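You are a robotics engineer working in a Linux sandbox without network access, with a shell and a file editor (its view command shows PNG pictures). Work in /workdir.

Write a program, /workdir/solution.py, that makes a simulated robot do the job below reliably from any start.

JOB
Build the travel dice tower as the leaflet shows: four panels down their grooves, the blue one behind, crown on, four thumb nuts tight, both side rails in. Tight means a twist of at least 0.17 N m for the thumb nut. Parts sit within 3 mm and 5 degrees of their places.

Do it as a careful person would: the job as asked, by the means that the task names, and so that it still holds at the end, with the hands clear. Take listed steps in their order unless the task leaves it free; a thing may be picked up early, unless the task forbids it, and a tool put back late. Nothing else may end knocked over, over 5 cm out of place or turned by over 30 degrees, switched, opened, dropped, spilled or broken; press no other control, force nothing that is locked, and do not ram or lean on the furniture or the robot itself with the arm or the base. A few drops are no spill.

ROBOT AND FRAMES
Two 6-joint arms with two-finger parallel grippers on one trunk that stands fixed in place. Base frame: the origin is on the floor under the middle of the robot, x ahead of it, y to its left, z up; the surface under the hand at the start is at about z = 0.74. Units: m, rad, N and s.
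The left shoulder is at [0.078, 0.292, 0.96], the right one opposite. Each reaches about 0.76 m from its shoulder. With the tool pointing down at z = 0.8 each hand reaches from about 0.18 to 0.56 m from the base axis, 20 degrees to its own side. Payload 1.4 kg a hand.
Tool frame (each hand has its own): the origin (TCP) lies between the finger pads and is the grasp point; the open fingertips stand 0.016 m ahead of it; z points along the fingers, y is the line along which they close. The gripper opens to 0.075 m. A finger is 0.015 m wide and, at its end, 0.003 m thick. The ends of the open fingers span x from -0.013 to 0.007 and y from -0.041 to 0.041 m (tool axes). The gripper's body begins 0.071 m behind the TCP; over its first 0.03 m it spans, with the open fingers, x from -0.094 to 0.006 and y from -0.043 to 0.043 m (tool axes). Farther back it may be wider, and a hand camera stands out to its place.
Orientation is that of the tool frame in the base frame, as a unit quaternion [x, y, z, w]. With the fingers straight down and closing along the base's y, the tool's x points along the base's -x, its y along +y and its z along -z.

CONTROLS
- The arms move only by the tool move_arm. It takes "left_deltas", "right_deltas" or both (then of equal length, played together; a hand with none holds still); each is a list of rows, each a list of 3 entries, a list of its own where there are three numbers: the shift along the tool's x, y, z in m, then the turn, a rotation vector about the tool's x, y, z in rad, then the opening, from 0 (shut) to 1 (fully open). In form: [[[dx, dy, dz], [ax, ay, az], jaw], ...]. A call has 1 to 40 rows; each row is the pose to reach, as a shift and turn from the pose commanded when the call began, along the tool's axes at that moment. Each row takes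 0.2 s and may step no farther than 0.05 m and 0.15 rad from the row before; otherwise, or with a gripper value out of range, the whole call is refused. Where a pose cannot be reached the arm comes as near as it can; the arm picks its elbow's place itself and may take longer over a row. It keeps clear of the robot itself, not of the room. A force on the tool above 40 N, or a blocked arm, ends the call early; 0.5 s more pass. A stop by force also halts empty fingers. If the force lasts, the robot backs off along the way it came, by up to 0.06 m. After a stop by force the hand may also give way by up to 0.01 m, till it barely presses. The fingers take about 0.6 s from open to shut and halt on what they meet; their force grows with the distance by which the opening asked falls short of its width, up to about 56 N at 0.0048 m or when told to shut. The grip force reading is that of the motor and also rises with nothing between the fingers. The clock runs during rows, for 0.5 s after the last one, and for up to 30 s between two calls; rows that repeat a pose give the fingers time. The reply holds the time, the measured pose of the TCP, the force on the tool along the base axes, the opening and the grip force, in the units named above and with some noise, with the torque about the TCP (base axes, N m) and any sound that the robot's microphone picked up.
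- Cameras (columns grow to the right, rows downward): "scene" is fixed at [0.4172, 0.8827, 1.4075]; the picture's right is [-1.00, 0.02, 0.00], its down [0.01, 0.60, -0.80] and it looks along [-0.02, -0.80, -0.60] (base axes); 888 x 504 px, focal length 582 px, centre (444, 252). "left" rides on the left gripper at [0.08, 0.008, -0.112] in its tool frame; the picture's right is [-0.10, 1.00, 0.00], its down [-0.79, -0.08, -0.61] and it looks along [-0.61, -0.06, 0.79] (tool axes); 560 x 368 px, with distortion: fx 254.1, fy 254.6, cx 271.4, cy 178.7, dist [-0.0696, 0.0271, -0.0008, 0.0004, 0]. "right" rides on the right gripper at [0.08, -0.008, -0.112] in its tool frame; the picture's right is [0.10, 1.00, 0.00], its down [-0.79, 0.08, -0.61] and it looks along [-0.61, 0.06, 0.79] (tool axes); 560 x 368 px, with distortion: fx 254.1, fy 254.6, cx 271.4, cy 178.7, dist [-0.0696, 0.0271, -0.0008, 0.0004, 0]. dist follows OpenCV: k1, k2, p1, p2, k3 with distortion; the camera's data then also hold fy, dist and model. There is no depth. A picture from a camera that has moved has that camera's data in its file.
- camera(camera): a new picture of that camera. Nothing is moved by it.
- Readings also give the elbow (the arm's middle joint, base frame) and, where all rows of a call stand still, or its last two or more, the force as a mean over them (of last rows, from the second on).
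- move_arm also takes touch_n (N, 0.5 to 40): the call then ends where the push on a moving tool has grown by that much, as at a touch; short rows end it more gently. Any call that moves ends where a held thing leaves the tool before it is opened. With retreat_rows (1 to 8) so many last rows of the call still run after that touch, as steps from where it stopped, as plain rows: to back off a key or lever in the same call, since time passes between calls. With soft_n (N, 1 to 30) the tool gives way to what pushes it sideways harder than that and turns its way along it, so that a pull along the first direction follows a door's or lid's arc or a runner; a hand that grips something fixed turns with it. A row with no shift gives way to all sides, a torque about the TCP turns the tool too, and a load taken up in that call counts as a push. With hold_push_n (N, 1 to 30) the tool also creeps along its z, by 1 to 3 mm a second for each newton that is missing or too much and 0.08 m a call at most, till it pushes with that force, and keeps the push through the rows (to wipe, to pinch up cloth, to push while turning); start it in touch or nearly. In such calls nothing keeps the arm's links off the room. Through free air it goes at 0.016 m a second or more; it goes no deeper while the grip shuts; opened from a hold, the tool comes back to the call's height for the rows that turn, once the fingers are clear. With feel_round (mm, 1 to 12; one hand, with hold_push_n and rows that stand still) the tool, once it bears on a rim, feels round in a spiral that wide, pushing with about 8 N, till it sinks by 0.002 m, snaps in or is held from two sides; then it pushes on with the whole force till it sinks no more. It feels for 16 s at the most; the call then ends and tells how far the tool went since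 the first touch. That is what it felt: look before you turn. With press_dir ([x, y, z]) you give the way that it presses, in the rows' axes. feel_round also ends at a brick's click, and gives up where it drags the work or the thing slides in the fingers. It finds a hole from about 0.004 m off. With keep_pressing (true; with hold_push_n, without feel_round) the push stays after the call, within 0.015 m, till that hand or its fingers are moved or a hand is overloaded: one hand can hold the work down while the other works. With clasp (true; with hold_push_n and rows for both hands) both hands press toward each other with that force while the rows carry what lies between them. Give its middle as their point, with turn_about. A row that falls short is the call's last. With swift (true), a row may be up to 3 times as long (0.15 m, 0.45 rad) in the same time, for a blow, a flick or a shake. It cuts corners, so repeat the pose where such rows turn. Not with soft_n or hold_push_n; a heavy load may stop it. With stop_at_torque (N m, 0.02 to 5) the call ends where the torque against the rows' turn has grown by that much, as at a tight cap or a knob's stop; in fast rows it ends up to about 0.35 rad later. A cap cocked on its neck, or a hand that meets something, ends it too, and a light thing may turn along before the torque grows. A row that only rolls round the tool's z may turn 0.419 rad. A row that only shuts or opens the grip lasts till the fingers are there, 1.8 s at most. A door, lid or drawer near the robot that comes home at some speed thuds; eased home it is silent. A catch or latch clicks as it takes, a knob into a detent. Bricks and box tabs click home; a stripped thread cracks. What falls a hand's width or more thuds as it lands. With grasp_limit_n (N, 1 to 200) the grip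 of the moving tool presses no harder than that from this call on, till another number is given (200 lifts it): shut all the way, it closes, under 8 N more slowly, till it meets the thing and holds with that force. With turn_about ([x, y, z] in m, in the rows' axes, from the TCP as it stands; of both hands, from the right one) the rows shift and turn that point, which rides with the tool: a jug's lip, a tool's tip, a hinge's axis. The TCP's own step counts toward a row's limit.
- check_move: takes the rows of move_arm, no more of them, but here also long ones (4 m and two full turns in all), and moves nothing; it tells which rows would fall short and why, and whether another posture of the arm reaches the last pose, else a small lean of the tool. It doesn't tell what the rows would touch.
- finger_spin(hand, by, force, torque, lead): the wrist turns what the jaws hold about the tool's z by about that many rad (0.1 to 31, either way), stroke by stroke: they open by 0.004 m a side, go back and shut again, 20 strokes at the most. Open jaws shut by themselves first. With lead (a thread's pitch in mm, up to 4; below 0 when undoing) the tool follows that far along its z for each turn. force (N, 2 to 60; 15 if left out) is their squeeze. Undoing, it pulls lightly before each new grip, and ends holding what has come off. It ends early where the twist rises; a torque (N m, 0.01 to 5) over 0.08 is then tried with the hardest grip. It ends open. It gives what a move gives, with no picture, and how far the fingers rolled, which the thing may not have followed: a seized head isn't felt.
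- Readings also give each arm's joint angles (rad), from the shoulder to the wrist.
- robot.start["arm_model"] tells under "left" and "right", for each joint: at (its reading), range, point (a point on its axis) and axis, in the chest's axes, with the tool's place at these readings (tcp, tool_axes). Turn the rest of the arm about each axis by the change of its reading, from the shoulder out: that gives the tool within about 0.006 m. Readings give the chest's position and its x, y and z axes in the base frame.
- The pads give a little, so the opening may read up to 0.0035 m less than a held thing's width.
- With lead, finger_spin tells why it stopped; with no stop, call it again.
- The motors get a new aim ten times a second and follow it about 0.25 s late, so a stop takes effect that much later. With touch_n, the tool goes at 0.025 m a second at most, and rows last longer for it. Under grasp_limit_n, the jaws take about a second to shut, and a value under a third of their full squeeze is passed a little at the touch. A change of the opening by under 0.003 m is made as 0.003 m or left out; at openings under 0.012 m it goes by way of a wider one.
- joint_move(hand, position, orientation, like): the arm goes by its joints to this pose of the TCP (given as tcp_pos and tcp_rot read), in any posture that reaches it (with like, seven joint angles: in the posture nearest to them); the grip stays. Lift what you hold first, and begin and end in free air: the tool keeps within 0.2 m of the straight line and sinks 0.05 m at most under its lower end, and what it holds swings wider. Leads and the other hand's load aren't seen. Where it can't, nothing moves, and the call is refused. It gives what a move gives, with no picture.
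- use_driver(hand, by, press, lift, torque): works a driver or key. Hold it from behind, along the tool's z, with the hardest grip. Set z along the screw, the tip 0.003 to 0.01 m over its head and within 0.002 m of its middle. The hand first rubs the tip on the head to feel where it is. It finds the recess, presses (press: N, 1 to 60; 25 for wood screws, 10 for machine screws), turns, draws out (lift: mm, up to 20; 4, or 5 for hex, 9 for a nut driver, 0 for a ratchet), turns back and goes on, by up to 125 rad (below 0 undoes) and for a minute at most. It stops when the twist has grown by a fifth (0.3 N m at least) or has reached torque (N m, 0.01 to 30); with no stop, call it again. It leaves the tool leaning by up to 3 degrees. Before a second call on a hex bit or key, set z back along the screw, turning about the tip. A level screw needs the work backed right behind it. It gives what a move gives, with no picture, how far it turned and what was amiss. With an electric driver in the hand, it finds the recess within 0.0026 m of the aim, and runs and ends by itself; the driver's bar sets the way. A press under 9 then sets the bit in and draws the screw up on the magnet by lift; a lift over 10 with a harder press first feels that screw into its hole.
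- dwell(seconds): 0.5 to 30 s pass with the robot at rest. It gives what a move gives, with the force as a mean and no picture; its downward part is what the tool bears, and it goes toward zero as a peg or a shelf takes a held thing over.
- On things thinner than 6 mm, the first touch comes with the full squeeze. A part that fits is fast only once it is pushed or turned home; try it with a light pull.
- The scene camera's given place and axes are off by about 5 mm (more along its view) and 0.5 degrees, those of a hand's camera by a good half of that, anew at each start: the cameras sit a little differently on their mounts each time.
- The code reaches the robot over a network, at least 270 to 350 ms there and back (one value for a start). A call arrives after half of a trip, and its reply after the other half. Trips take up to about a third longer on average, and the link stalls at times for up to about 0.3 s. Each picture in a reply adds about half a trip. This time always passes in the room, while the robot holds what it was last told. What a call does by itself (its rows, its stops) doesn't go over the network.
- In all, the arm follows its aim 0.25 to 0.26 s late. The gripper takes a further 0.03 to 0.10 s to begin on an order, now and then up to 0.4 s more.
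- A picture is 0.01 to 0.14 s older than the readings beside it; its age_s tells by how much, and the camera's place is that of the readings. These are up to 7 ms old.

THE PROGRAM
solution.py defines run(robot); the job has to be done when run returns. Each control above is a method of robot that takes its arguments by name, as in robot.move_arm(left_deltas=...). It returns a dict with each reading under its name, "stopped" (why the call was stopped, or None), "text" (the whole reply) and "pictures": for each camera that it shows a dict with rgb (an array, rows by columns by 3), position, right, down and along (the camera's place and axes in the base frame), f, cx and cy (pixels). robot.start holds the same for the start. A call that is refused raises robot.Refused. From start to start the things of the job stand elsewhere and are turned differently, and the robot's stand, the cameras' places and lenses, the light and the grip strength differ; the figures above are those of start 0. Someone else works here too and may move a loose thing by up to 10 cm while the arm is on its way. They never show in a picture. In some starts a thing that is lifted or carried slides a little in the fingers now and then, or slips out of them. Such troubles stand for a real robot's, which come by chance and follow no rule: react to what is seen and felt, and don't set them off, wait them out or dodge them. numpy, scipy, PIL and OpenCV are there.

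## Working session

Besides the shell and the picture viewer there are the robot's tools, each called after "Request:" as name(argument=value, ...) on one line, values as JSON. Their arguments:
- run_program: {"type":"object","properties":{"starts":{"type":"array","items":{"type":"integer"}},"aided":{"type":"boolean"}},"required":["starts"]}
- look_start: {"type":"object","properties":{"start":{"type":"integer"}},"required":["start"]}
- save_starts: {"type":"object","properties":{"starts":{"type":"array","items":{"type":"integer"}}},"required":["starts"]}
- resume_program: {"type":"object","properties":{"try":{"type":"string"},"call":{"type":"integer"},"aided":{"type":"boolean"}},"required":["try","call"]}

Start 0 reads:
clock: 0.0
left_tcp_pos: [0.2857, 0.1768, 1.0101]
left_tcp_rot: [-0.002, 1.0, -0.002, 0.009]
left_force: [0.1, -0.2, -0.5]
left_ft_torque: [0.02, -0.02, -0.01]
left_grip_width: 0.0751
left_grip_force: 0.0
left_joint angles: [0.431, 0.082, 0.0, 1.618, 1.424, 1.574, 0.433]
left_elbow: [0.0981, 0.2831, 1.2231]
right_tcp_pos: [0.3143, -0.1131, 0.9797]
right_tcp_rot: [-0.002, 1.0, -0.002, 0.001]
right_force: [-0.1, 0.3, -0.3]
right_ft_torque: [-0.02, 0.03, -0.02]
right_grip_width: 0.0751
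right_grip_force: 0.1
right_joint angles: [0.56, 0.307, 0.0, 1.47, 1.365, 1.574, 0.559]
right_elbow: [0.1449, -0.247, 1.2118]
chest position: [0.0, -0.0001, 0.96]
chest axes: [[1.0, 0.0004, 0.0], [-0.0004, 1.0, 0.0], [0.0, 0.0, 1.0]]
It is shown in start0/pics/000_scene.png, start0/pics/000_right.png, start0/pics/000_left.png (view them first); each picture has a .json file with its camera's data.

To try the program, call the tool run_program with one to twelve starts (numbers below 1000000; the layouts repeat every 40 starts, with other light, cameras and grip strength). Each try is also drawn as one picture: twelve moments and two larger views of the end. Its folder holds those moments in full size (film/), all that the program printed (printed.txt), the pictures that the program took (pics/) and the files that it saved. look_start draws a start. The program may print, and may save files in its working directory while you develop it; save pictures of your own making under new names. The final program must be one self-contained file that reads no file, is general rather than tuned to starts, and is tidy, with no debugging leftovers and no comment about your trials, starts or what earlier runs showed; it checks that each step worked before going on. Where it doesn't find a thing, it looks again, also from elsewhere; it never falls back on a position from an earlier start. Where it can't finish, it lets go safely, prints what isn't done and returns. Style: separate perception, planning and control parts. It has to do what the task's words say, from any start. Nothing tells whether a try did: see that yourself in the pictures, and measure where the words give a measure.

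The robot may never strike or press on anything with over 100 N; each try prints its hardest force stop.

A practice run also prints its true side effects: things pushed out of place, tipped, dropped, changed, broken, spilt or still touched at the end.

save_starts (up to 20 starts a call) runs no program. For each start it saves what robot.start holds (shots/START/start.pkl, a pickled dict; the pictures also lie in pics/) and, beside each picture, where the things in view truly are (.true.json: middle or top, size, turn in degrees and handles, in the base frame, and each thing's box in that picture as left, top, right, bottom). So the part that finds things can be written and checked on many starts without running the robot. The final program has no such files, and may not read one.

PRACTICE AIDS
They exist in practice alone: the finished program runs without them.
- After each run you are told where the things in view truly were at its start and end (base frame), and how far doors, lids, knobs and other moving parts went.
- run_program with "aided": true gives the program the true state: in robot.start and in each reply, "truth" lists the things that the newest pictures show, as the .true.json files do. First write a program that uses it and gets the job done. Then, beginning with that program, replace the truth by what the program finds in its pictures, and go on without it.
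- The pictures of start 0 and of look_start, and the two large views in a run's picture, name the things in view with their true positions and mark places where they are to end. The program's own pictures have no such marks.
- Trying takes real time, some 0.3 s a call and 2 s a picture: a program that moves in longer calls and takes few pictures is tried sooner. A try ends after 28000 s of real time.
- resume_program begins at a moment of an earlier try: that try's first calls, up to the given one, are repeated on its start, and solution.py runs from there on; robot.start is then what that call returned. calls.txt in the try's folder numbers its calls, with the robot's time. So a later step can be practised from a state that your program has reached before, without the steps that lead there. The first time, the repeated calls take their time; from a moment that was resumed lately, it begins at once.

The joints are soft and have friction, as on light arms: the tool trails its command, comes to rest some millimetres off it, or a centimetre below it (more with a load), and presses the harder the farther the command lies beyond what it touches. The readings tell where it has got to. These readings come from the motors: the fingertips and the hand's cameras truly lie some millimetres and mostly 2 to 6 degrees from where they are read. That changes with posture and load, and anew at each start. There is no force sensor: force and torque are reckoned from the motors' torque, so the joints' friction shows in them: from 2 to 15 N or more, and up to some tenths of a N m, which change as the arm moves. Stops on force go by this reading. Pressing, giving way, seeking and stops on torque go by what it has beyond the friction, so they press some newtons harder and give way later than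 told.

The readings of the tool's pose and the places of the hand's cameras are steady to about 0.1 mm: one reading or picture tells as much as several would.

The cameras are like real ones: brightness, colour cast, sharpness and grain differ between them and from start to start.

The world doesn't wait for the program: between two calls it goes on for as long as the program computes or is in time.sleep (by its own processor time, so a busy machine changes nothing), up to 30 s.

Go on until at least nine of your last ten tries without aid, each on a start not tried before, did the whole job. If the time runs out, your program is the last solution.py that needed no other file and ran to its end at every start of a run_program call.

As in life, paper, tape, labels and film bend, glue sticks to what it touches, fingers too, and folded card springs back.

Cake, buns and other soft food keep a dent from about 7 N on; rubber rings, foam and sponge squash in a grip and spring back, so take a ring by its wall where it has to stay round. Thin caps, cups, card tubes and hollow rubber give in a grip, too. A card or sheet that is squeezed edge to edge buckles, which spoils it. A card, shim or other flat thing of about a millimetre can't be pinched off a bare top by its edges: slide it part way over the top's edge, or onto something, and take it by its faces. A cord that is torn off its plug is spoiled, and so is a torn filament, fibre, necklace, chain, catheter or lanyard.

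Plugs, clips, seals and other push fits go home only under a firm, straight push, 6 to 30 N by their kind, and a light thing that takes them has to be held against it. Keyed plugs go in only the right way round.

```bash
cd /workdir; ls -laR . | head -50; for f in start0/pics/*.json; do echo $f; cat $f; echo; done; nproc; free -g; python3 -V; python3 -c "import cv2, scipy, numpy; print(cv2.__version__, scipy.__version__, numpy.__version__)"; pip list 2>/dev/null
```

```text
.:
total 16
drwxr-xr-x  4 agent agent 4096 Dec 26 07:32 .
drwxr-xr-x 22 root  root  4096 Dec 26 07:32 ..
drwxr-xr-x  2 agent agent 4096 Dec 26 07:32 pics
drwxr-xr-x  3 agent agent 4096 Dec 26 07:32 start0

./pics:
total 8
drwxr-xr-x 2 agent agent 4096 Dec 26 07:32 .
drwxr-xr-x 4 agent agent 4096 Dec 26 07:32 ..

./start0:
total 12
drwxr-xr-x 3 agent agent 4096 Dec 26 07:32 .
drwxr-xr-x 4 agent agent 4096 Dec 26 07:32 ..
drwxr-xr-x 2 agent agent 4096 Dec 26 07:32 pics

./start0/pics:
total 1216
drwxr-xr-x 2 agent agent   4096 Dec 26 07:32 .
drwxr-xr-x 3 agent agent   4096 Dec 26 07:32 ..
-rw-r--r-- 1 agent agent    276 Jan  1  1970 000_left.json
-rw-r--r-- 1 agent agent 277397 Jan  1  1970 000_left.png
-rw-r--r-- 1 agent agent    277 Jan  1  1970 000_right.json
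-rw-r--r-- 1 agent agent 292810 Jan  1  1970 000_right.png
-rw-r--r-- 1 agent agent    198 Jan  1  1970 000_scene.json
-rw-r--r-- 1 agent agent 651184 Jan  1  1970 000_scene.png
start0/pics/000_left.json
{"position": [0.2028, 0.1856, 1.1194], "right": [0.0944, 0.9955, -0.0006], "down": [0.7766, -0.0732, 0.6258], "along": [0.623, -0.0596, -0.78], "f": 254.1, "cx": 271.4, "cy": 178.7, "fy": 254.6, "dist": [-0.0696, 0.0271, -0.0008, 0.0004, 0], "model": "radial", "age_s": 0.055}
start0/pics/000_right.json
{"position": [0.2341, -0.121, 1.0917], "right": [-0.1003, 0.995, -0.0023], "down": [0.7855, 0.0806, 0.6135], "along": [0.6106, 0.0597, -0.7896], "f": 254.1, "cx": 271.4, "cy": 178.7, "fy": 254.6, "dist": [-0.0696, 0.0271, -0.0008, 0.0004, 0], "model": "radial", "age_s": 0.031}
start0/pics/000_scene.json
{"position": [0.4172, 0.8827, 1.4075], "right": [-0.9997, 0.0248, 0.0], "down": [0.0148, 0.5983, -0.8012], "along": [-0.0199, -0.8009, -0.5984], "f": 581.9, "cx": 444.0, "cy": 252.0, "age_s": 0.085}
2
               total        used        free      shared  buff/cache   available
Mem:               3           0           3           0           0           3
Swap:              0           0           0
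Python 3.13.15
4.12.0 1.16.1 2.3.5
```

View /workdir/start0/pics/000_scene.png

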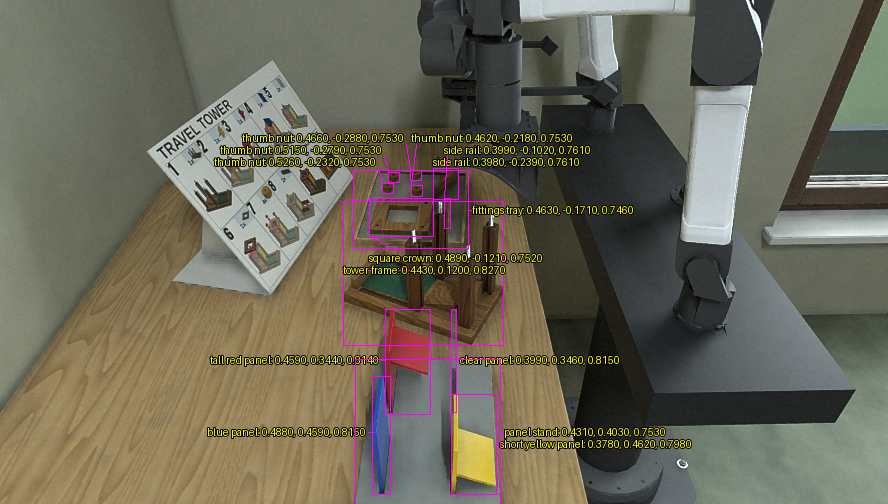

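View /workdir/start0/pics/000_right.png

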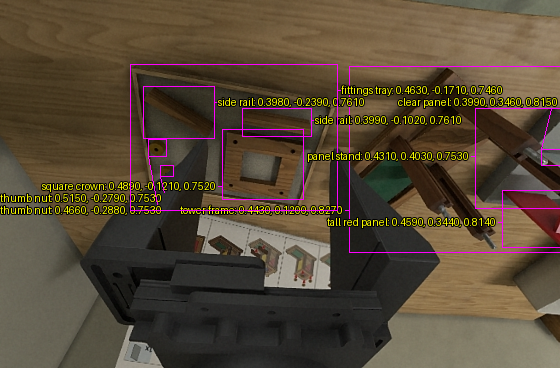

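View /workdir/start0/pics/000_left.png

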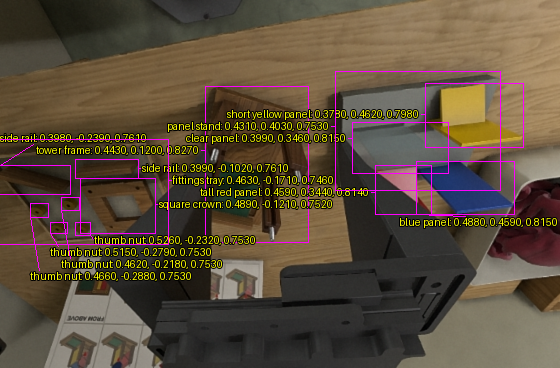

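Request:
save_starts(starts=[0,1,2,3,4,5,6,7,8,9,10,11,12,13,14,15,16,17,18,19])

```text
shots/0: start.pkl, pics/000_scene.true.json, pics/000_right.true.json, pics/000_left.true.json
shots/1: start.pkl, pics/000_scene.true.json, pics/000_right.true.json, pics/000_left.true.json
shots/2: start.pkl, pics/000_scene.true.json, pics/000_right.true.json, pics/000_left.true.json
shots/3: start.pkl, pics/000_scene.true.json, pics/000_right.true.json, pics/000_left.true.json
shots/4: start.pkl, pics/000_scene.true.json, pics/000_right.true.json, pics/000_left.true.json
shots/5: start.pkl, pics/000_scene.true.json, pics/000_right.true.json, pics/000_left.true.json
shots/6: start.pkl, pics/000_scene.true.json, pics/000_right.true.json, pics/000_left.true.json
shots/7: start.pkl, pics/000_scene.true.json, pics/000_right.true.json, pics/000_left.true.json
shots/8: start.pkl, pics/000_scene.true.json, pics/000_right.true.json, pics/000_left.true.json
shots/9: start.pkl, pics/000_scene.true.json, pics/000_right.true.json, pics/000_left.true.json
shots/10: start.pkl, pics/000_scene.true.json, pics/000_right.true.json, pics/000_left.true.json
shots/11: start.pkl, pics/000_scene.true.json, pics/000_right.true.json, pics/000_left.true.json
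shots/12: start.pkl, pics/000_scene.true.json, pics/000_right.true.json, pics/000_left.true.json
shots/13: start.pkl, pics/000_scene.true.json, pics/000_right.true.json, pics/000_left.true.json
shots/14: start.pkl, pics/000_scene.true.json, pics/000_right.true.json, pics/000_left.true.json
shots/15: start.pkl, pics/000_scene.true.json, pics/000_right.true.json, pics/000_left.true.json
shots/16: start.pkl, pics/000_scene.true.json, pics/000_right.true.json, pics/000_left.true.json
shots/17: start.pkl, pics/000_scene.true.json, pics/000_right.true.json, pics/000_left.true.json
shots/18: start.pkl, pics/000_scene.true.json, pics/000_right.true.json, pics/000_left.true.json
shots/19: start.pkl, pics/000_scene.true.json, pics/000_right.true.json, pics/000_left.true.json
```

```bash
cd /workdir; ls -R shots/0; cat shots/0/pics/000_scene.true.json; echo; python3 -c "
import pickle
d=pickle.load(open('shots/0/start.pkl','rb'))
for k,v in d.items():
    if k=='pictures':
        for c,p in v.items(): print(c,{a:(b if a!='rgb' else b.shape) for a,b in p.items()})
    else: print(k,':',v)
"
```

```text
shots/0:
pics
start.pkl

shots/0/pics:
000_left.json
000_left.png
000_left.true.json
000_right.json
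000_right.png
000_right.true.json
000_scene.json
000_scene.png
000_scene.true.json
{"time_s": 0.0, "things": [{"name": "tower frame", "centre": [0.443, 0.12, 0.827], "size": [0.24, 0.136, 0.174], "yaw": -27.0, "tilt": 0, "foot_top_z": [0.74, 0.914], "box": [343, 201, 503, 345]}, {"name": "short yellow panel", "centre": [0.378, 0.462, 0.798], "size": [0.079, 0.053, 0.102], "yaw": -92.0, "tilt": 2, "foot_top_z": [0.747, 0.85], "box": [451, 394, 496, 494]}, {"name": "clear panel", "centre": [0.399, 0.346, 0.815], "size": [0.079, 0.005, 0.134], "yaw": -92.0, "tilt": 0, "foot_top_z": [0.748, 0.882], "box": [451, 309, 456, 412]}, {"name": "blue panel", "centre": [0.488, 0.459, 0.815], "size": [0.079, 0.005, 0.134], "yaw": -92.0, "tilt": 0, "foot_top_z": [0.748, 0.882], "box": [372, 376, 390, 494]}, {"name": "tall red panel", "centre": [0.459, 0.344, 0.814], "size": [0.079, 0.053, 0.134], "yaw": -92.0, "tilt": 2, "foot_top_z": [0.747, 0.882], "box": [385, 309, 430, 414]}, {"name": "square crown", "centre": [0.489, -0.121, 0.752], "size": [0.118, 0.118, 0.012], "yaw": -95.0, "tilt": 0, "foot_top_z": [0.746, 0.758], "box": [369, 198, 433, 236]}, {"name": "side rail", "centre": [0.398, -0.239, 0.761], "size": [0.096, 0.01, 0.03], "yaw": 59.0, "tilt": 0, "foot_top_z": [0.746, 0.776], "box": [433, 168, 458, 199]}, {"name": "side rail", "centre": [0.399, -0.102, 0.761], "size": [0.096, 0.01, 0.03], "yaw": -95.0, "tilt": 0, "foot_top_z": [0.746, 0.776], "box": [444, 198, 450, 228]}, {"name": "thumb nut", "centre": [0.526, -0.232, 0.753], "size": [0.024, 0.024, 0.015], "yaw": 72.0, "tilt": 0, "foot_top_z": [0.746, 0.761], "box": [382, 183, 393, 193]}, {"name": "thumb nut", "centre": [0.515, -0.279, 0.753], "size": [0.024, 0.024, 0.015], "yaw": -95.0, "tilt": 0, "foot_top_z": [0.746, 0.761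], "box": [388, 172, 399, 182]}, {"name": "thumb nut", "centre": [0.462, -0.218, 0.753], "size": [0.024, 0.024, 0.015], "yaw": -95.0, "tilt": 0, "foot_top_z": [0.746, 0.761], "box": [411, 185, 422, 196]}, {"name": "thumb nut", "centre": [0.466, -0.288, 0.753], "size": [0.024, 0.024, 0.015], "yaw": 173.0, "tilt": 0, "foot_top_z": [0.746, 0.761], "box": [410, 170, 421, 180]}, {"name": "fittings tray", "centre": [0.463, -0.171, 0.746], "size": [0.28, 0.215, 0.013], "yaw": -95.0, "tilt": 0, "foot_top_z": [0.74, 0.753], "box": [353, 170, 468, 248]}, {"name": "panel stand", "centre": [0.431, 0.403, 0.753], "size": [0.23, 0.17, 0.026], "yaw": -92.0, "tilt": 0, "foot_top_z": [0.74, 0.766], "box": [355, 359, 500, 504]}]}
stopped : None
text : clock: 0.0
left_tcp_pos: [0.2857, 0.1768, 1.0101]
left_tcp_rot: [-0.002, 1.0, -0.002, 0.009]
left_force: [0.1, -0.2, -0.5]
left_ft_torque: [0.02, -0.02, -0.01]
left_grip_width: 0.0751
left_grip_force: 0.0
left_joint angles: [0.431, 0.082, 0.0, 1.618, 1.424, 1.574, 0.433]
left_elbow: [0.0981, 0.2831, 1.2231]
right_tcp_pos: [0.3143, -0.1131, 0.9797]
right_tcp_rot: [-0.002, 1.0, -0.002, 0.001]
right_force: [-0.1, 0.3, -0.3]
right_ft_torque: [-0.02, 0.03, -0.02]
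right_grip_width: 0.0751
right_grip_force: 0.1
right_joint angles: [0.56, 0.307, 0.0, 1.47, 1.365, 1.574, 0.559]
right_elbow: [0.1449, -0.247, 1.2118]
chest position: [0.0, -0.0001, 0.96]
chest axes: [[1.0, 0.0004, 0.0], [-0.0004, 1.0, 0.0], [0.0, 0.0, 1.0]]
clock : 0.0
left_tcp_pos : [0.2857, 0.1768, 1.0101]
left_tcp_rot : [-0.002, 1.0, -0.002, 0.009]
left_force : [0.1, -0.2, -0.5]
left_ft_torque : [0.02, -0.02, -0.01]
left_grip_width : 0.0751
left_grip_force : 0.0
left_joint angles : [0.431, 0.082, 0.0, 1.618, 1.424, 1.574, 0.433]
left_elbow : [0.0981, 0.2831, 1.2231]
right_tcp_pos : [0.3143, -0.1131, 0.9797]
right_tcp_rot : [-0.002, 1.0, -0.002, 0.001]
right_force : [-0.1, 0.3, -0.3]
right_ft_torque : [-0.02, 0.03, -0.02]
right_grip_width : 0.0751
right_grip_force : 0.1
right_joint angles : [0.56, 0.307, 0.0, 1.47, 1.365, 1.574, 0.559]
right_elbow : [0.1449, -0.247, 1.2118]
chest position : [0.0, -0.0001, 0.96]
chest axes : [[1.0, 0.0004, 0.0], [-0.0004, 1.0, 0.0], [0.0, 0.0, 1.0]]
scene {'position': array([0.4172, 0.8827, 1.4075]), 'right': array([-0.9997,  0.0248,  0.    ]), 'down': array([ 0.0148,  0.5983, -0.8012]), 'along': array([-0.0199, -0.8009, -0.5984]), 'f': 581.9, 'cx': 444.0, 'cy': 252.0, 'age_s': 0.085, 'rgb': (504, 888, 3)}
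right {'position': array([ 0.2341, -0.121 ,  1.0917]), 'right': array([-0.1003,  0.995 , -0.0023]), 'down': array([0.7855, 0.0806, 0.6135]), 'along': array([ 0.6106,  0.0597, -0.7896]), 'f': 254.1, 'cx': 271.4, 'cy': 178.7, 'fy': 254.6, 'dist': array([-0.0696,  0.0271, -0.0008,  0.0004,  0.    ]), 'model': 'radial', 'age_s': 0.031, 'rgb': (368, 560, 3)}
left {'position': array([0.2028, 0.1856, 1.1194]), 'right': array([ 9.440e-02,  9.955e-01, -6.000e-04]), 'down': array([ 0.7766, -0.0732,  0.6258]), 'along': array([ 0.623 , -0.0596, -0.78  ]), 'f': 254.1, 'cx': 271.4, 'cy': 178.7, 'fy': 254.6, 'dist': array([-0.0696,  0.0271, -0.0008,  0.0004,  0.    ]), 'model': 'radial', 'age_s': 0.055, 'rgb': (368, 560, 3)}
arm_model : {'left': {'at': [0.4304, 0.08221, 0.0, 1.61792, 1.42454, 1.57446, 0.43319], 'range': [[-2.58309, 3.01942], [-1.53589, 2.05949], [0.0, 0.0], [0.03491, 3.05433], [-1.53589, 1.53589], [0.03491, 3.10669], [-2.05949, 2.05949]], 'point': [[0.06, 0.3, -0.0409], [0.0782, 0.2916, 0.0], [0.0782, 0.2916, 0.0], [0.0979, 0.2826, 0.2631], [0.3257, 0.178, 0.291], [0.3627, 0.161, 0.2177], [0.3274, 0.1773, 0.1817]], 'axis': [[0.0, 0.0, -1.0], [0.4173, 0.9088, 0.0], [0.0, 0.0, 0.0], [0.4173, 0.9088, 0.0], [0.4173, 0.9088, 0.0], [0.9086, -0.4172, 0.017], [-0.0169, 0.0038, 0.9999]], 'slides': [False, False, False, False, False, False, False], 'tcp': [0.2857, 0.1767, 0.05], 'tool_axes': [[-0.9999, -0.0028, -0.0169], [-0.0027, 1.0, -0.0038], [0.0169, -0.0038, -0.9999]]}, 'right': {'at': [0.56095, 0.30735, 0.0, 1.46992, 1.3645, 1.57464, 0.55868], 'range': [[-2.58309, 3.01942], [-1.53589, 2.05949], [0.0, 0.0], [0.03491, 3.05433], [-1.53589, 1.53589], [0.03491, 3.10669], [-2.05949, 2.05949]], 'point': [[0.06, -0.3, -0.0409], [0.0769, -0.2893, 0.0], [0.0769, -0.2893, 0.0], [0.1445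, -0.2469, 0.2516], [0.358, -0.1127, 0.2601], [0.3914, -0.0917, 0.1861], [0.3581, -0.1129, 0.1508]], 'axis': [[0.0, 0.0, 1.0], [-0.532, 0.8467, 0.0], [0.0, 0.0, 0.0], [-0.532, 0.8467, 0.0], [-0.532, 0.8467, 0.0], [-0.8467, -0.532, 0.0002], [0.0019, -0.0033, -1.0]], 'slides': [False, False, False, False, False, False, False], 'tcp': [0.3143, -0.1134, 0.0198], 'tool_axes': [[-1.0, -0.0024, -0.0019], [-0.0024, 1.0, -0.0033], [0.0019, -0.0033, -1.0]]}}
```

View /workdir/shots/0/pics/000_scene.png

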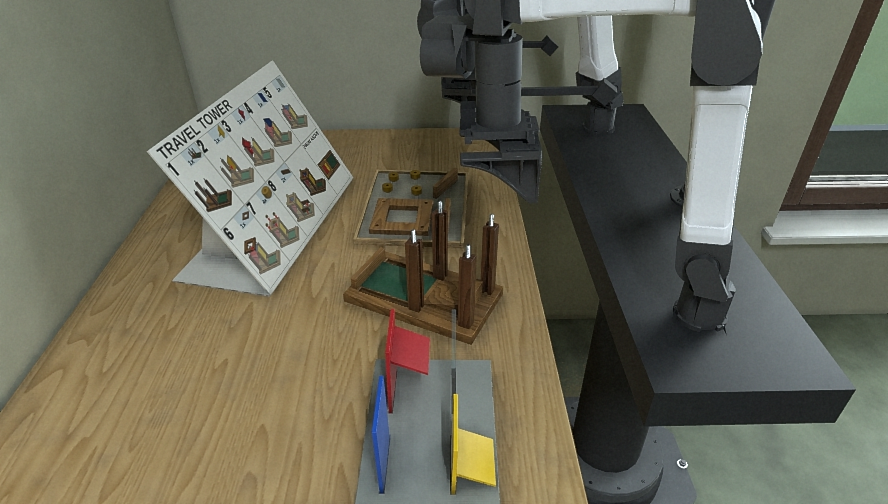

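```bash
cd /workdir; mkdir -p v; cat > mont.py <<'E'
import sys, cv2, numpy as np
def mont(files, cols, out, scale=1.0, labels=None):
    ims=[cv2.imread(f) if isinstance(f,str) else f for f in files]
    ims=[cv2.resize(i,None,fx=scale,fy=scale,interpolation=cv2.INTER_AREA if scale<1 else cv2.INTER_CUBIC) for i in ims]
    h=max(i.shape[0] for i in ims); w=max(i.shape[1] for i in ims)
    rows=(len(ims)+cols-1)//cols
    M=np.zeros((rows*h,cols*w,3),np.uint8)
    for k,i in enumerate(ims):
        y,x=(k//cols)*h,(k%cols)*w
        M[y:y+i.shape[0],x:x+i.shape[1]]=i
        if labels: cv2.putText(M,str(labels[k]),(x+4,y+16),0,0.55,(0,255,255),2)
    cv2.imwrite(out,M)
if __name__=='__main__':
    out=sys.argv[1]; cols=int(sys.argv[2]); sc=float(sys.argv[3]); fs=sys.argv[4:]
    mont(fs,cols,out,sc,[f.split('/')[-1][:-4] for f in fs])
E
python3 -c "
from mont import *
mont([f'shots/{i}/pics/000_scene.png' for i in range(1,13)],3,'v/m.png',0.7,list(range(1,13)))
import json
for s in range(20):
    t=json.load(open(f'shots/{s}/pics/000_scene.true.json'))['things']
    j=json.load(open(f'shots/{s}/pics/000_scene.json'))
    print(s,j['position'],j['along'],j['f'])
    print('   ',[(x['name'][:9],x['centre'][:2],x['yaw']) for x in t if x['name'] in('tower frame','fittings tray','panel stand')], [x['size'] for x in t if x['name']=='tower frame'],[x['foot_top_z'] for x in t if x['name']=='tower frame'], len(t))
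"
```

```text
0 [0.4172, 0.8827, 1.4075] [-0.0199, -0.8009, -0.5984] 581.9
    [('tower fra', [0.443, 0.12], -27.0), ('fittings ', [0.463, -0.171], -95.0), ('panel sta', [0.431, 0.403], -92.0)] [[0.24, 0.136, 0.174]] [[0.74, 0.914]] 14
1 [-0.0012, -0.2262, 2.1459] [0.2347, 0.137, -0.9624] 692.4
    [('tower fra', [0.406, -0.023], -175.0), ('fittings ', [0.393, -0.282], -89.0), ('panel sta', [0.349, 0.277], -99.0)] [[0.24, 0.136, 0.174]] [[0.74, 0.914]] 16
2 [0.0087, 0.3571, 1.6847] [0.4426, -0.4698, -0.7638] 668.8
    [('tower fra', [0.461, -0.087], 4.0), ('panel sta', [0.486, 0.205], -90.0), ('fittings ', [0.51, -0.375], -92.0)] [[0.24, 0.136, 0.174]] [[0.74, 0.914]] 15
3 [0.0291, 0.0149, 1.4957] [0.5945, 0.1181, -0.7954] 300.6
    [('tower fra', [0.513, 0.08], -169.0), ('fittings ', [0.505, -0.223], -82.0), ('panel sta', [0.467, 0.357], -117.0)] [[0.24, 0.136, 0.174]] [[0.74, 0.914]] 14
4 [0.2524, -0.2328, 1.7691] [0.2338, 0.3, -0.9248] 484.4
    [('tower fra', [0.486, 0.085], 11.0), ('fittings ', [0.484, -0.219], -82.0), ('panel sta', [0.477, 0.348], -101.0)] [[0.24, 0.136, 0.174]] [[0.74, 0.914]] 14
5 [-0.0085, 0.4039, 1.6619] [0.4128, -0.4462, -0.794] 530.5
    [('tower fra', [0.519, -0.028], -162.0), ('panel sta', [0.469, 0.24], -96.0), ('fittings ', [0.499, -0.334], -84.0)] [[0.24, 0.136, 0.174]] [[0.74, 0.914]] 14
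6 [-0.0544, 0.5212, 1.5813] [0.4016, -0.5116, -0.7596] 582.4
    [('tower fra', [0.394, 0.027], -114.0), ('fittings ', [0.404, -0.276], -92.0), ('panel sta', [0.365, 0.314], -99.0)] [[0.24, 0.136, 0.174]] [[0.74, 0.914]] 16
7 [0.0198, 0.0197, 1.4867] [0.4822, 0.1438, -0.8642] 308.2
    [('tower fra', [0.322, 0.081], 65.0), ('fittings ', [0.35, -0.225], -90.0), ('panel sta', [0.34, 0.35], -90.0)] [[0.24, 0.136, 0.174]] [[0.74, 0.914]] 15
8 [-0.1618, -0.5774, 1.9656] [0.4315, 0.3882, -0.8143] 692.4
    [('tower fra', [0.451, -0.02], -117.0), ('fittings ', [0.461, -0.323], -90.0), ('panel sta', [0.44, 0.25], -90.0)] [[0.24, 0.136, 0.174]] [[0.74, 0.914]] 16
9 [0.1452, -0.446, 1.6985] [0.3338, 0.5144, -0.7899] 550.3
    [('tower fra', [0.461, 0.161], 14.0), ('panel sta', [0.467, 0.4], -89.0), ('fittings ', [0.495, -0.176], -96.0)] [[0.24, 0.136, 0.174]] [[0.74, 0.914]] 14
10 [-0.1186, 0.853, 1.1762] [0.514, -0.7827, -0.351] 692.4
    [('tower fra', [0.378, 0.12], 21.0), ('fittings ', [0.418, -0.174], -91.0), ('panel sta', [0.39, 0.4], -90.0)] [[0.24, 0.136, 0.174]] [[0.74, 0.914]] 15
11 [0.0163, -0.0095, 1.4814] [0.4272, -0.0654, -0.9018] 372.0
    [('tower fra', [0.331, -0.025], -159.0), ('fittings ', [0.344, -0.314], -85.0), ('panel sta', [0.316, 0.238], -91.0)] [[0.24, 0.136, 0.174]] [[0.74, 0.914]] 15
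12 [-0.0307, 0.7563, 1.1787] [0.5266, -0.7838, -0.3291] 692.4
    [('tower fra', [0.452, -0.024], -89.0), ('fittings ', [0.432, -0.325], -88.0), ('panel sta', [0.401, 0.261], -101.0)] [[0.24, 0.136, 0.174]] [[0.74, 0.914]] 15
13 [0.0283, 0.0171, 1.4954] [0.5871, 0.1354, -0.7981] 386.6
    [('tower fra', [0.452, 0.087], 21.0), ('panel sta', [0.458, 0.344], -78.0), ('fittings ', [0.5, -0.225], -90.0)] [[0.24, 0.136, 0.174]] [[0.74, 0.914]] 14
14 [-0.9503, 1.2688, 2.1759] [0.5996, -0.5542, -0.5774] 692.4
    [('tower fra', [0.403, 0.076], -28.0), ('fittings ', [0.417, -0.226], -91.0), ('panel sta', [0.382, 0.337], -78.0)] [[0.24, 0.136, 0.174]] [[0.74, 0.914]] 16
15 [0.0373, 0.7015, 1.1872] [0.4962, -0.7949, -0.3492] 692.4
    [('tower fra', [0.522, -0.091], -6.0), ('panel sta', [0.44, 0.208], -94.0), ('fittings ', [0.491, -0.369], -90.0)] [[0.24, 0.136, 0.174]] [[0.74, 0.914]] 14
16 [-0.0152, -0.3431, 2.1469] [0.288, 0.1453, -0.9465] 692.4
    [('tower fra', [0.351, -0.017], 49.0), ('fittings ', [0.409, -0.314], -88.0), ('panel sta', [0.39, 0.25], -90.0)] [[0.24, 0.136, 0.174]] [[0.74, 0.914]] 15
17 [-0.0125, -0.0187, 2.1531] [0.3172, 0.0655, -0.9461] 692.4
    [('tower fra', [0.534, 0.115], -92.0), ('panel sta', [0.463, 0.395], -94.0), ('fittings ', [0.515, -0.179], -93.0)] [[0.24, 0.136, 0.174]] [[0.74, 0.914]] 14
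18 [0.0204, 0.0036, 1.4846] [0.4749, 0.0253, -0.8797] 361.9
    [('tower fra', [0.378, -0.038], -141.0), ('fittings ', [0.4, -0.325], -90.0), ('panel sta', [0.369, 0.231], -83.0)] [[0.24, 0.136, 0.174]] [[0.74, 0.914]] 15
19 [0.1482, -0.4681, 1.6695] [0.24, 0.4466, -0.862] 603.7
    [('tower fra', [0.35, 0.063], 158.0), ('fittings ', [0.358, -0.219], -84.0), ('panel sta', [0.332, 0.338], -93.0)] [[0.24, 0.136, 0.174]] [[0.74, 0.914]] 15
```

View /workdir/v/m.png

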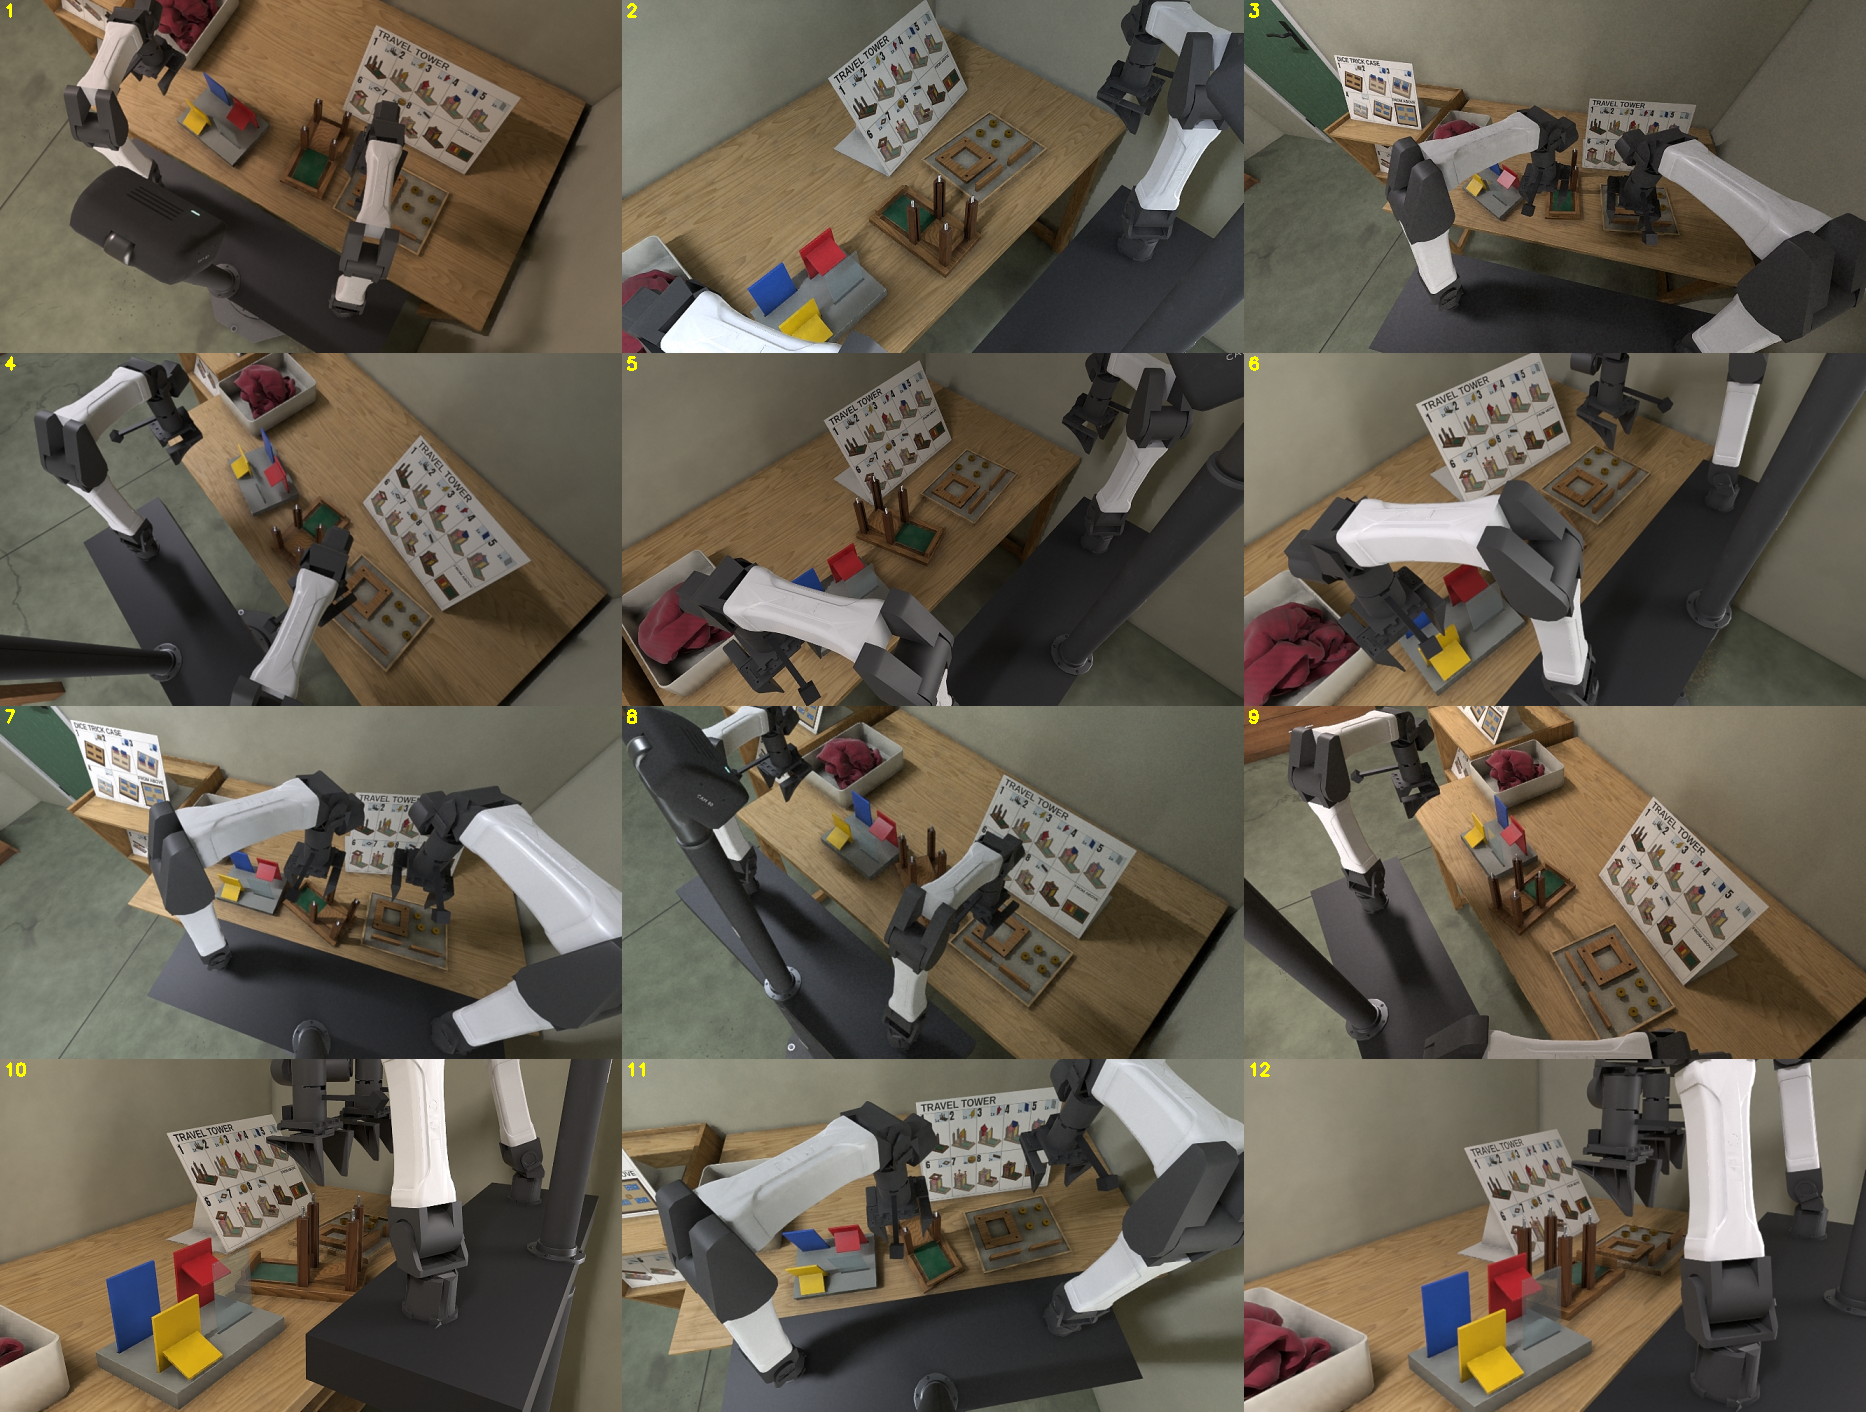

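Request:
save_starts(starts=[20,21,22,23,24,25,26,27,28,29,30,31,32,33,34,35,36,37,38,39])

```text
shots/20: start.pkl, pics/000_scene.true.json, pics/000_right.true.json, pics/000_left.true.json
shots/21: start.pkl, pics/000_scene.true.json, pics/000_right.true.json, pics/000_left.true.json
shots/22: start.pkl, pics/000_scene.true.json, pics/000_right.true.json, pics/000_left.true.json
shots/23: start.pkl, pics/000_scene.true.json, pics/000_right.true.json, pics/000_left.true.json
shots/24: start.pkl, pics/000_scene.true.json, pics/000_right.true.json, pics/000_left.true.json
shots/25: start.pkl, pics/000_scene.true.json, pics/000_right.true.json, pics/000_left.true.json
shots/26: start.pkl, pics/000_scene.true.json, pics/000_right.true.json, pics/000_left.true.json
shots/27: start.pkl, pics/000_scene.true.json, pics/000_right.true.json, pics/000_left.true.json
shots/28: start.pkl, pics/000_scene.true.json, pics/000_right.true.json, pics/000_left.true.json
shots/29: start.pkl, pics/000_scene.true.json, pics/000_right.true.json, pics/000_left.true.json
shots/30: start.pkl, pics/000_scene.true.json, pics/000_right.true.json, pics/000_left.true.json
shots/31: start.pkl, pics/000_scene.true.json, pics/000_right.true.json, pics/000_left.true.json
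shots/32: start.pkl, pics/000_scene.true.json, pics/000_right.true.json, pics/000_left.true.json
shots/33: start.pkl, pics/000_scene.true.json, pics/000_right.true.json, pics/000_left.true.json
shots/34: start.pkl, pics/000_scene.true.json, pics/000_right.true.json, pics/000_left.true.json
shots/35: start.pkl, pics/000_scene.true.json, pics/000_right.true.json, pics/000_left.true.json
shots/36: start.pkl, pics/000_scene.true.json, pics/000_right.true.json, pics/000_left.true.json
shots/37: start.pkl, pics/000_scene.true.json, pics/000_right.true.json, pics/000_left.true.json
shots/38: start.pkl, pics/000_scene.true.json, pics/000_right.true.json, pics/000_left.true.json
shots/39: start.pkl, pics/000_scene.true.json, pics/000_right.true.json, pics/000_left.true.json
```

Request:
look_start(start=10)

```text
clock: 0.0
left_tcp_pos: [0.3021, 0.1404, 0.9801]
left_tcp_rot: [0.001, 1.0, -0.002, -0.001]
left_force: [0.4, 0.1, 0.8]
left_ft_torque: [-0.01, 0.0, 0.01]
left_grip_width: 0.075
left_grip_force: 0.0
left_joint angles: [0.506, 0.213, 0.0, 1.59, 1.34, 1.567, 0.504]
left_elbow: [0.1259, 0.263, 1.2182]
right_tcp_pos: [0.317, -0.1027, 0.9795]
right_tcp_rot: [0.0, 1.0, 0.002, -0.001]
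right_force: [-0.1, 0.8, 0.4]
right_ft_torque: [0.0, 0.02, -0.01]
right_grip_width: 0.075
right_grip_force: 0.0
right_joint angles: [0.578, 0.339, 0.0, 1.429, 1.374, 1.566, 0.578]
right_elbow: [0.1502, -0.2411, 1.2091]
chest position: [-0.0, -0.0002, 0.9601]
chest axes: [[1.0, 0.0, 0.0], [0.0, 1.0, 0.0], [0.0, 0.0, 1.0]]
pictures: runs/003_start10/pics/000_scene.png, runs/003_start10/pics/000_right.png, runs/003_start10/pics/000_left.png
```

```bash
cd /workdir; python3 -c "
import json,pickle,numpy as np
for s in range(40):
    T={}
    for c in ('scene','left','right'):
        for x in json.load(open(f'shots/{s}/pics/000_{c}.true.json'))['things']:
            T[(x['name'],tuple(x['centre']))]=x
    t=list(T.values())
    d=pickle.load(open(f'shots/{s}/start.pkl','rb'))
    j=json.load(open(f'shots/{s}/pics/000_scene.json'))
    g=lambda n:[(x['centre'][:2],x['yaw']) for x in t if x['name']==n]
    print(s,'F',g('tower frame'),'T',g('fittings tray'),'S',g('panel stand'),'L',d['left_tcp_pos'],'R',d['right_tcp_pos'],d['chest position'], d['pictures']['left']['rgb'].shape, round(d['pictures']['left']['f']))
    o=[(x['name'],x['centre'],x['size']) for x in t if not any(k in x['name'] for k in('panel','frame','tray','nut','rail','crown'))]
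    if s<12: print('     ',o)
"; python3 -c "
import cv2
i=cv2.imread('shots/10/pics/000_scene.png'); cv2.imwrite('v/a.png',cv2.resize(i[70:500,100:600],None,fx=3,fy=3,interpolation=cv2.INTER_CUBIC))"
```

```text
0 F [([0.443, 0.12], -27.0)] T [([0.463, -0.171], -95.0)] S [([0.431, 0.403], -92.0)] L [0.2857, 0.1768, 1.0101] R [0.3143, -0.1131, 0.9797] [0.0, -0.0001, 0.96] (368, 560, 3) 254
      []
1 F [([0.406, -0.023], -175.0)] T [([0.393, -0.282], -89.0)] S [([0.349, 0.277], -99.0)] L [0.2913, 0.4157, 0.978] R [0.3395, -0.2009, 0.9795] [0.0001, 0.0, 0.96] (368, 560, 3) 254Traceback (most recent call last):
  File "<string>", line 13, in <module>
    o=[(x['name'],x['centre'],x['size']) for x in t if not any(k in x['name'] for k in('panel','frame','tray','nut','rail','crown'))]
                              ~^^^^^^^^
KeyError: 'size'
```

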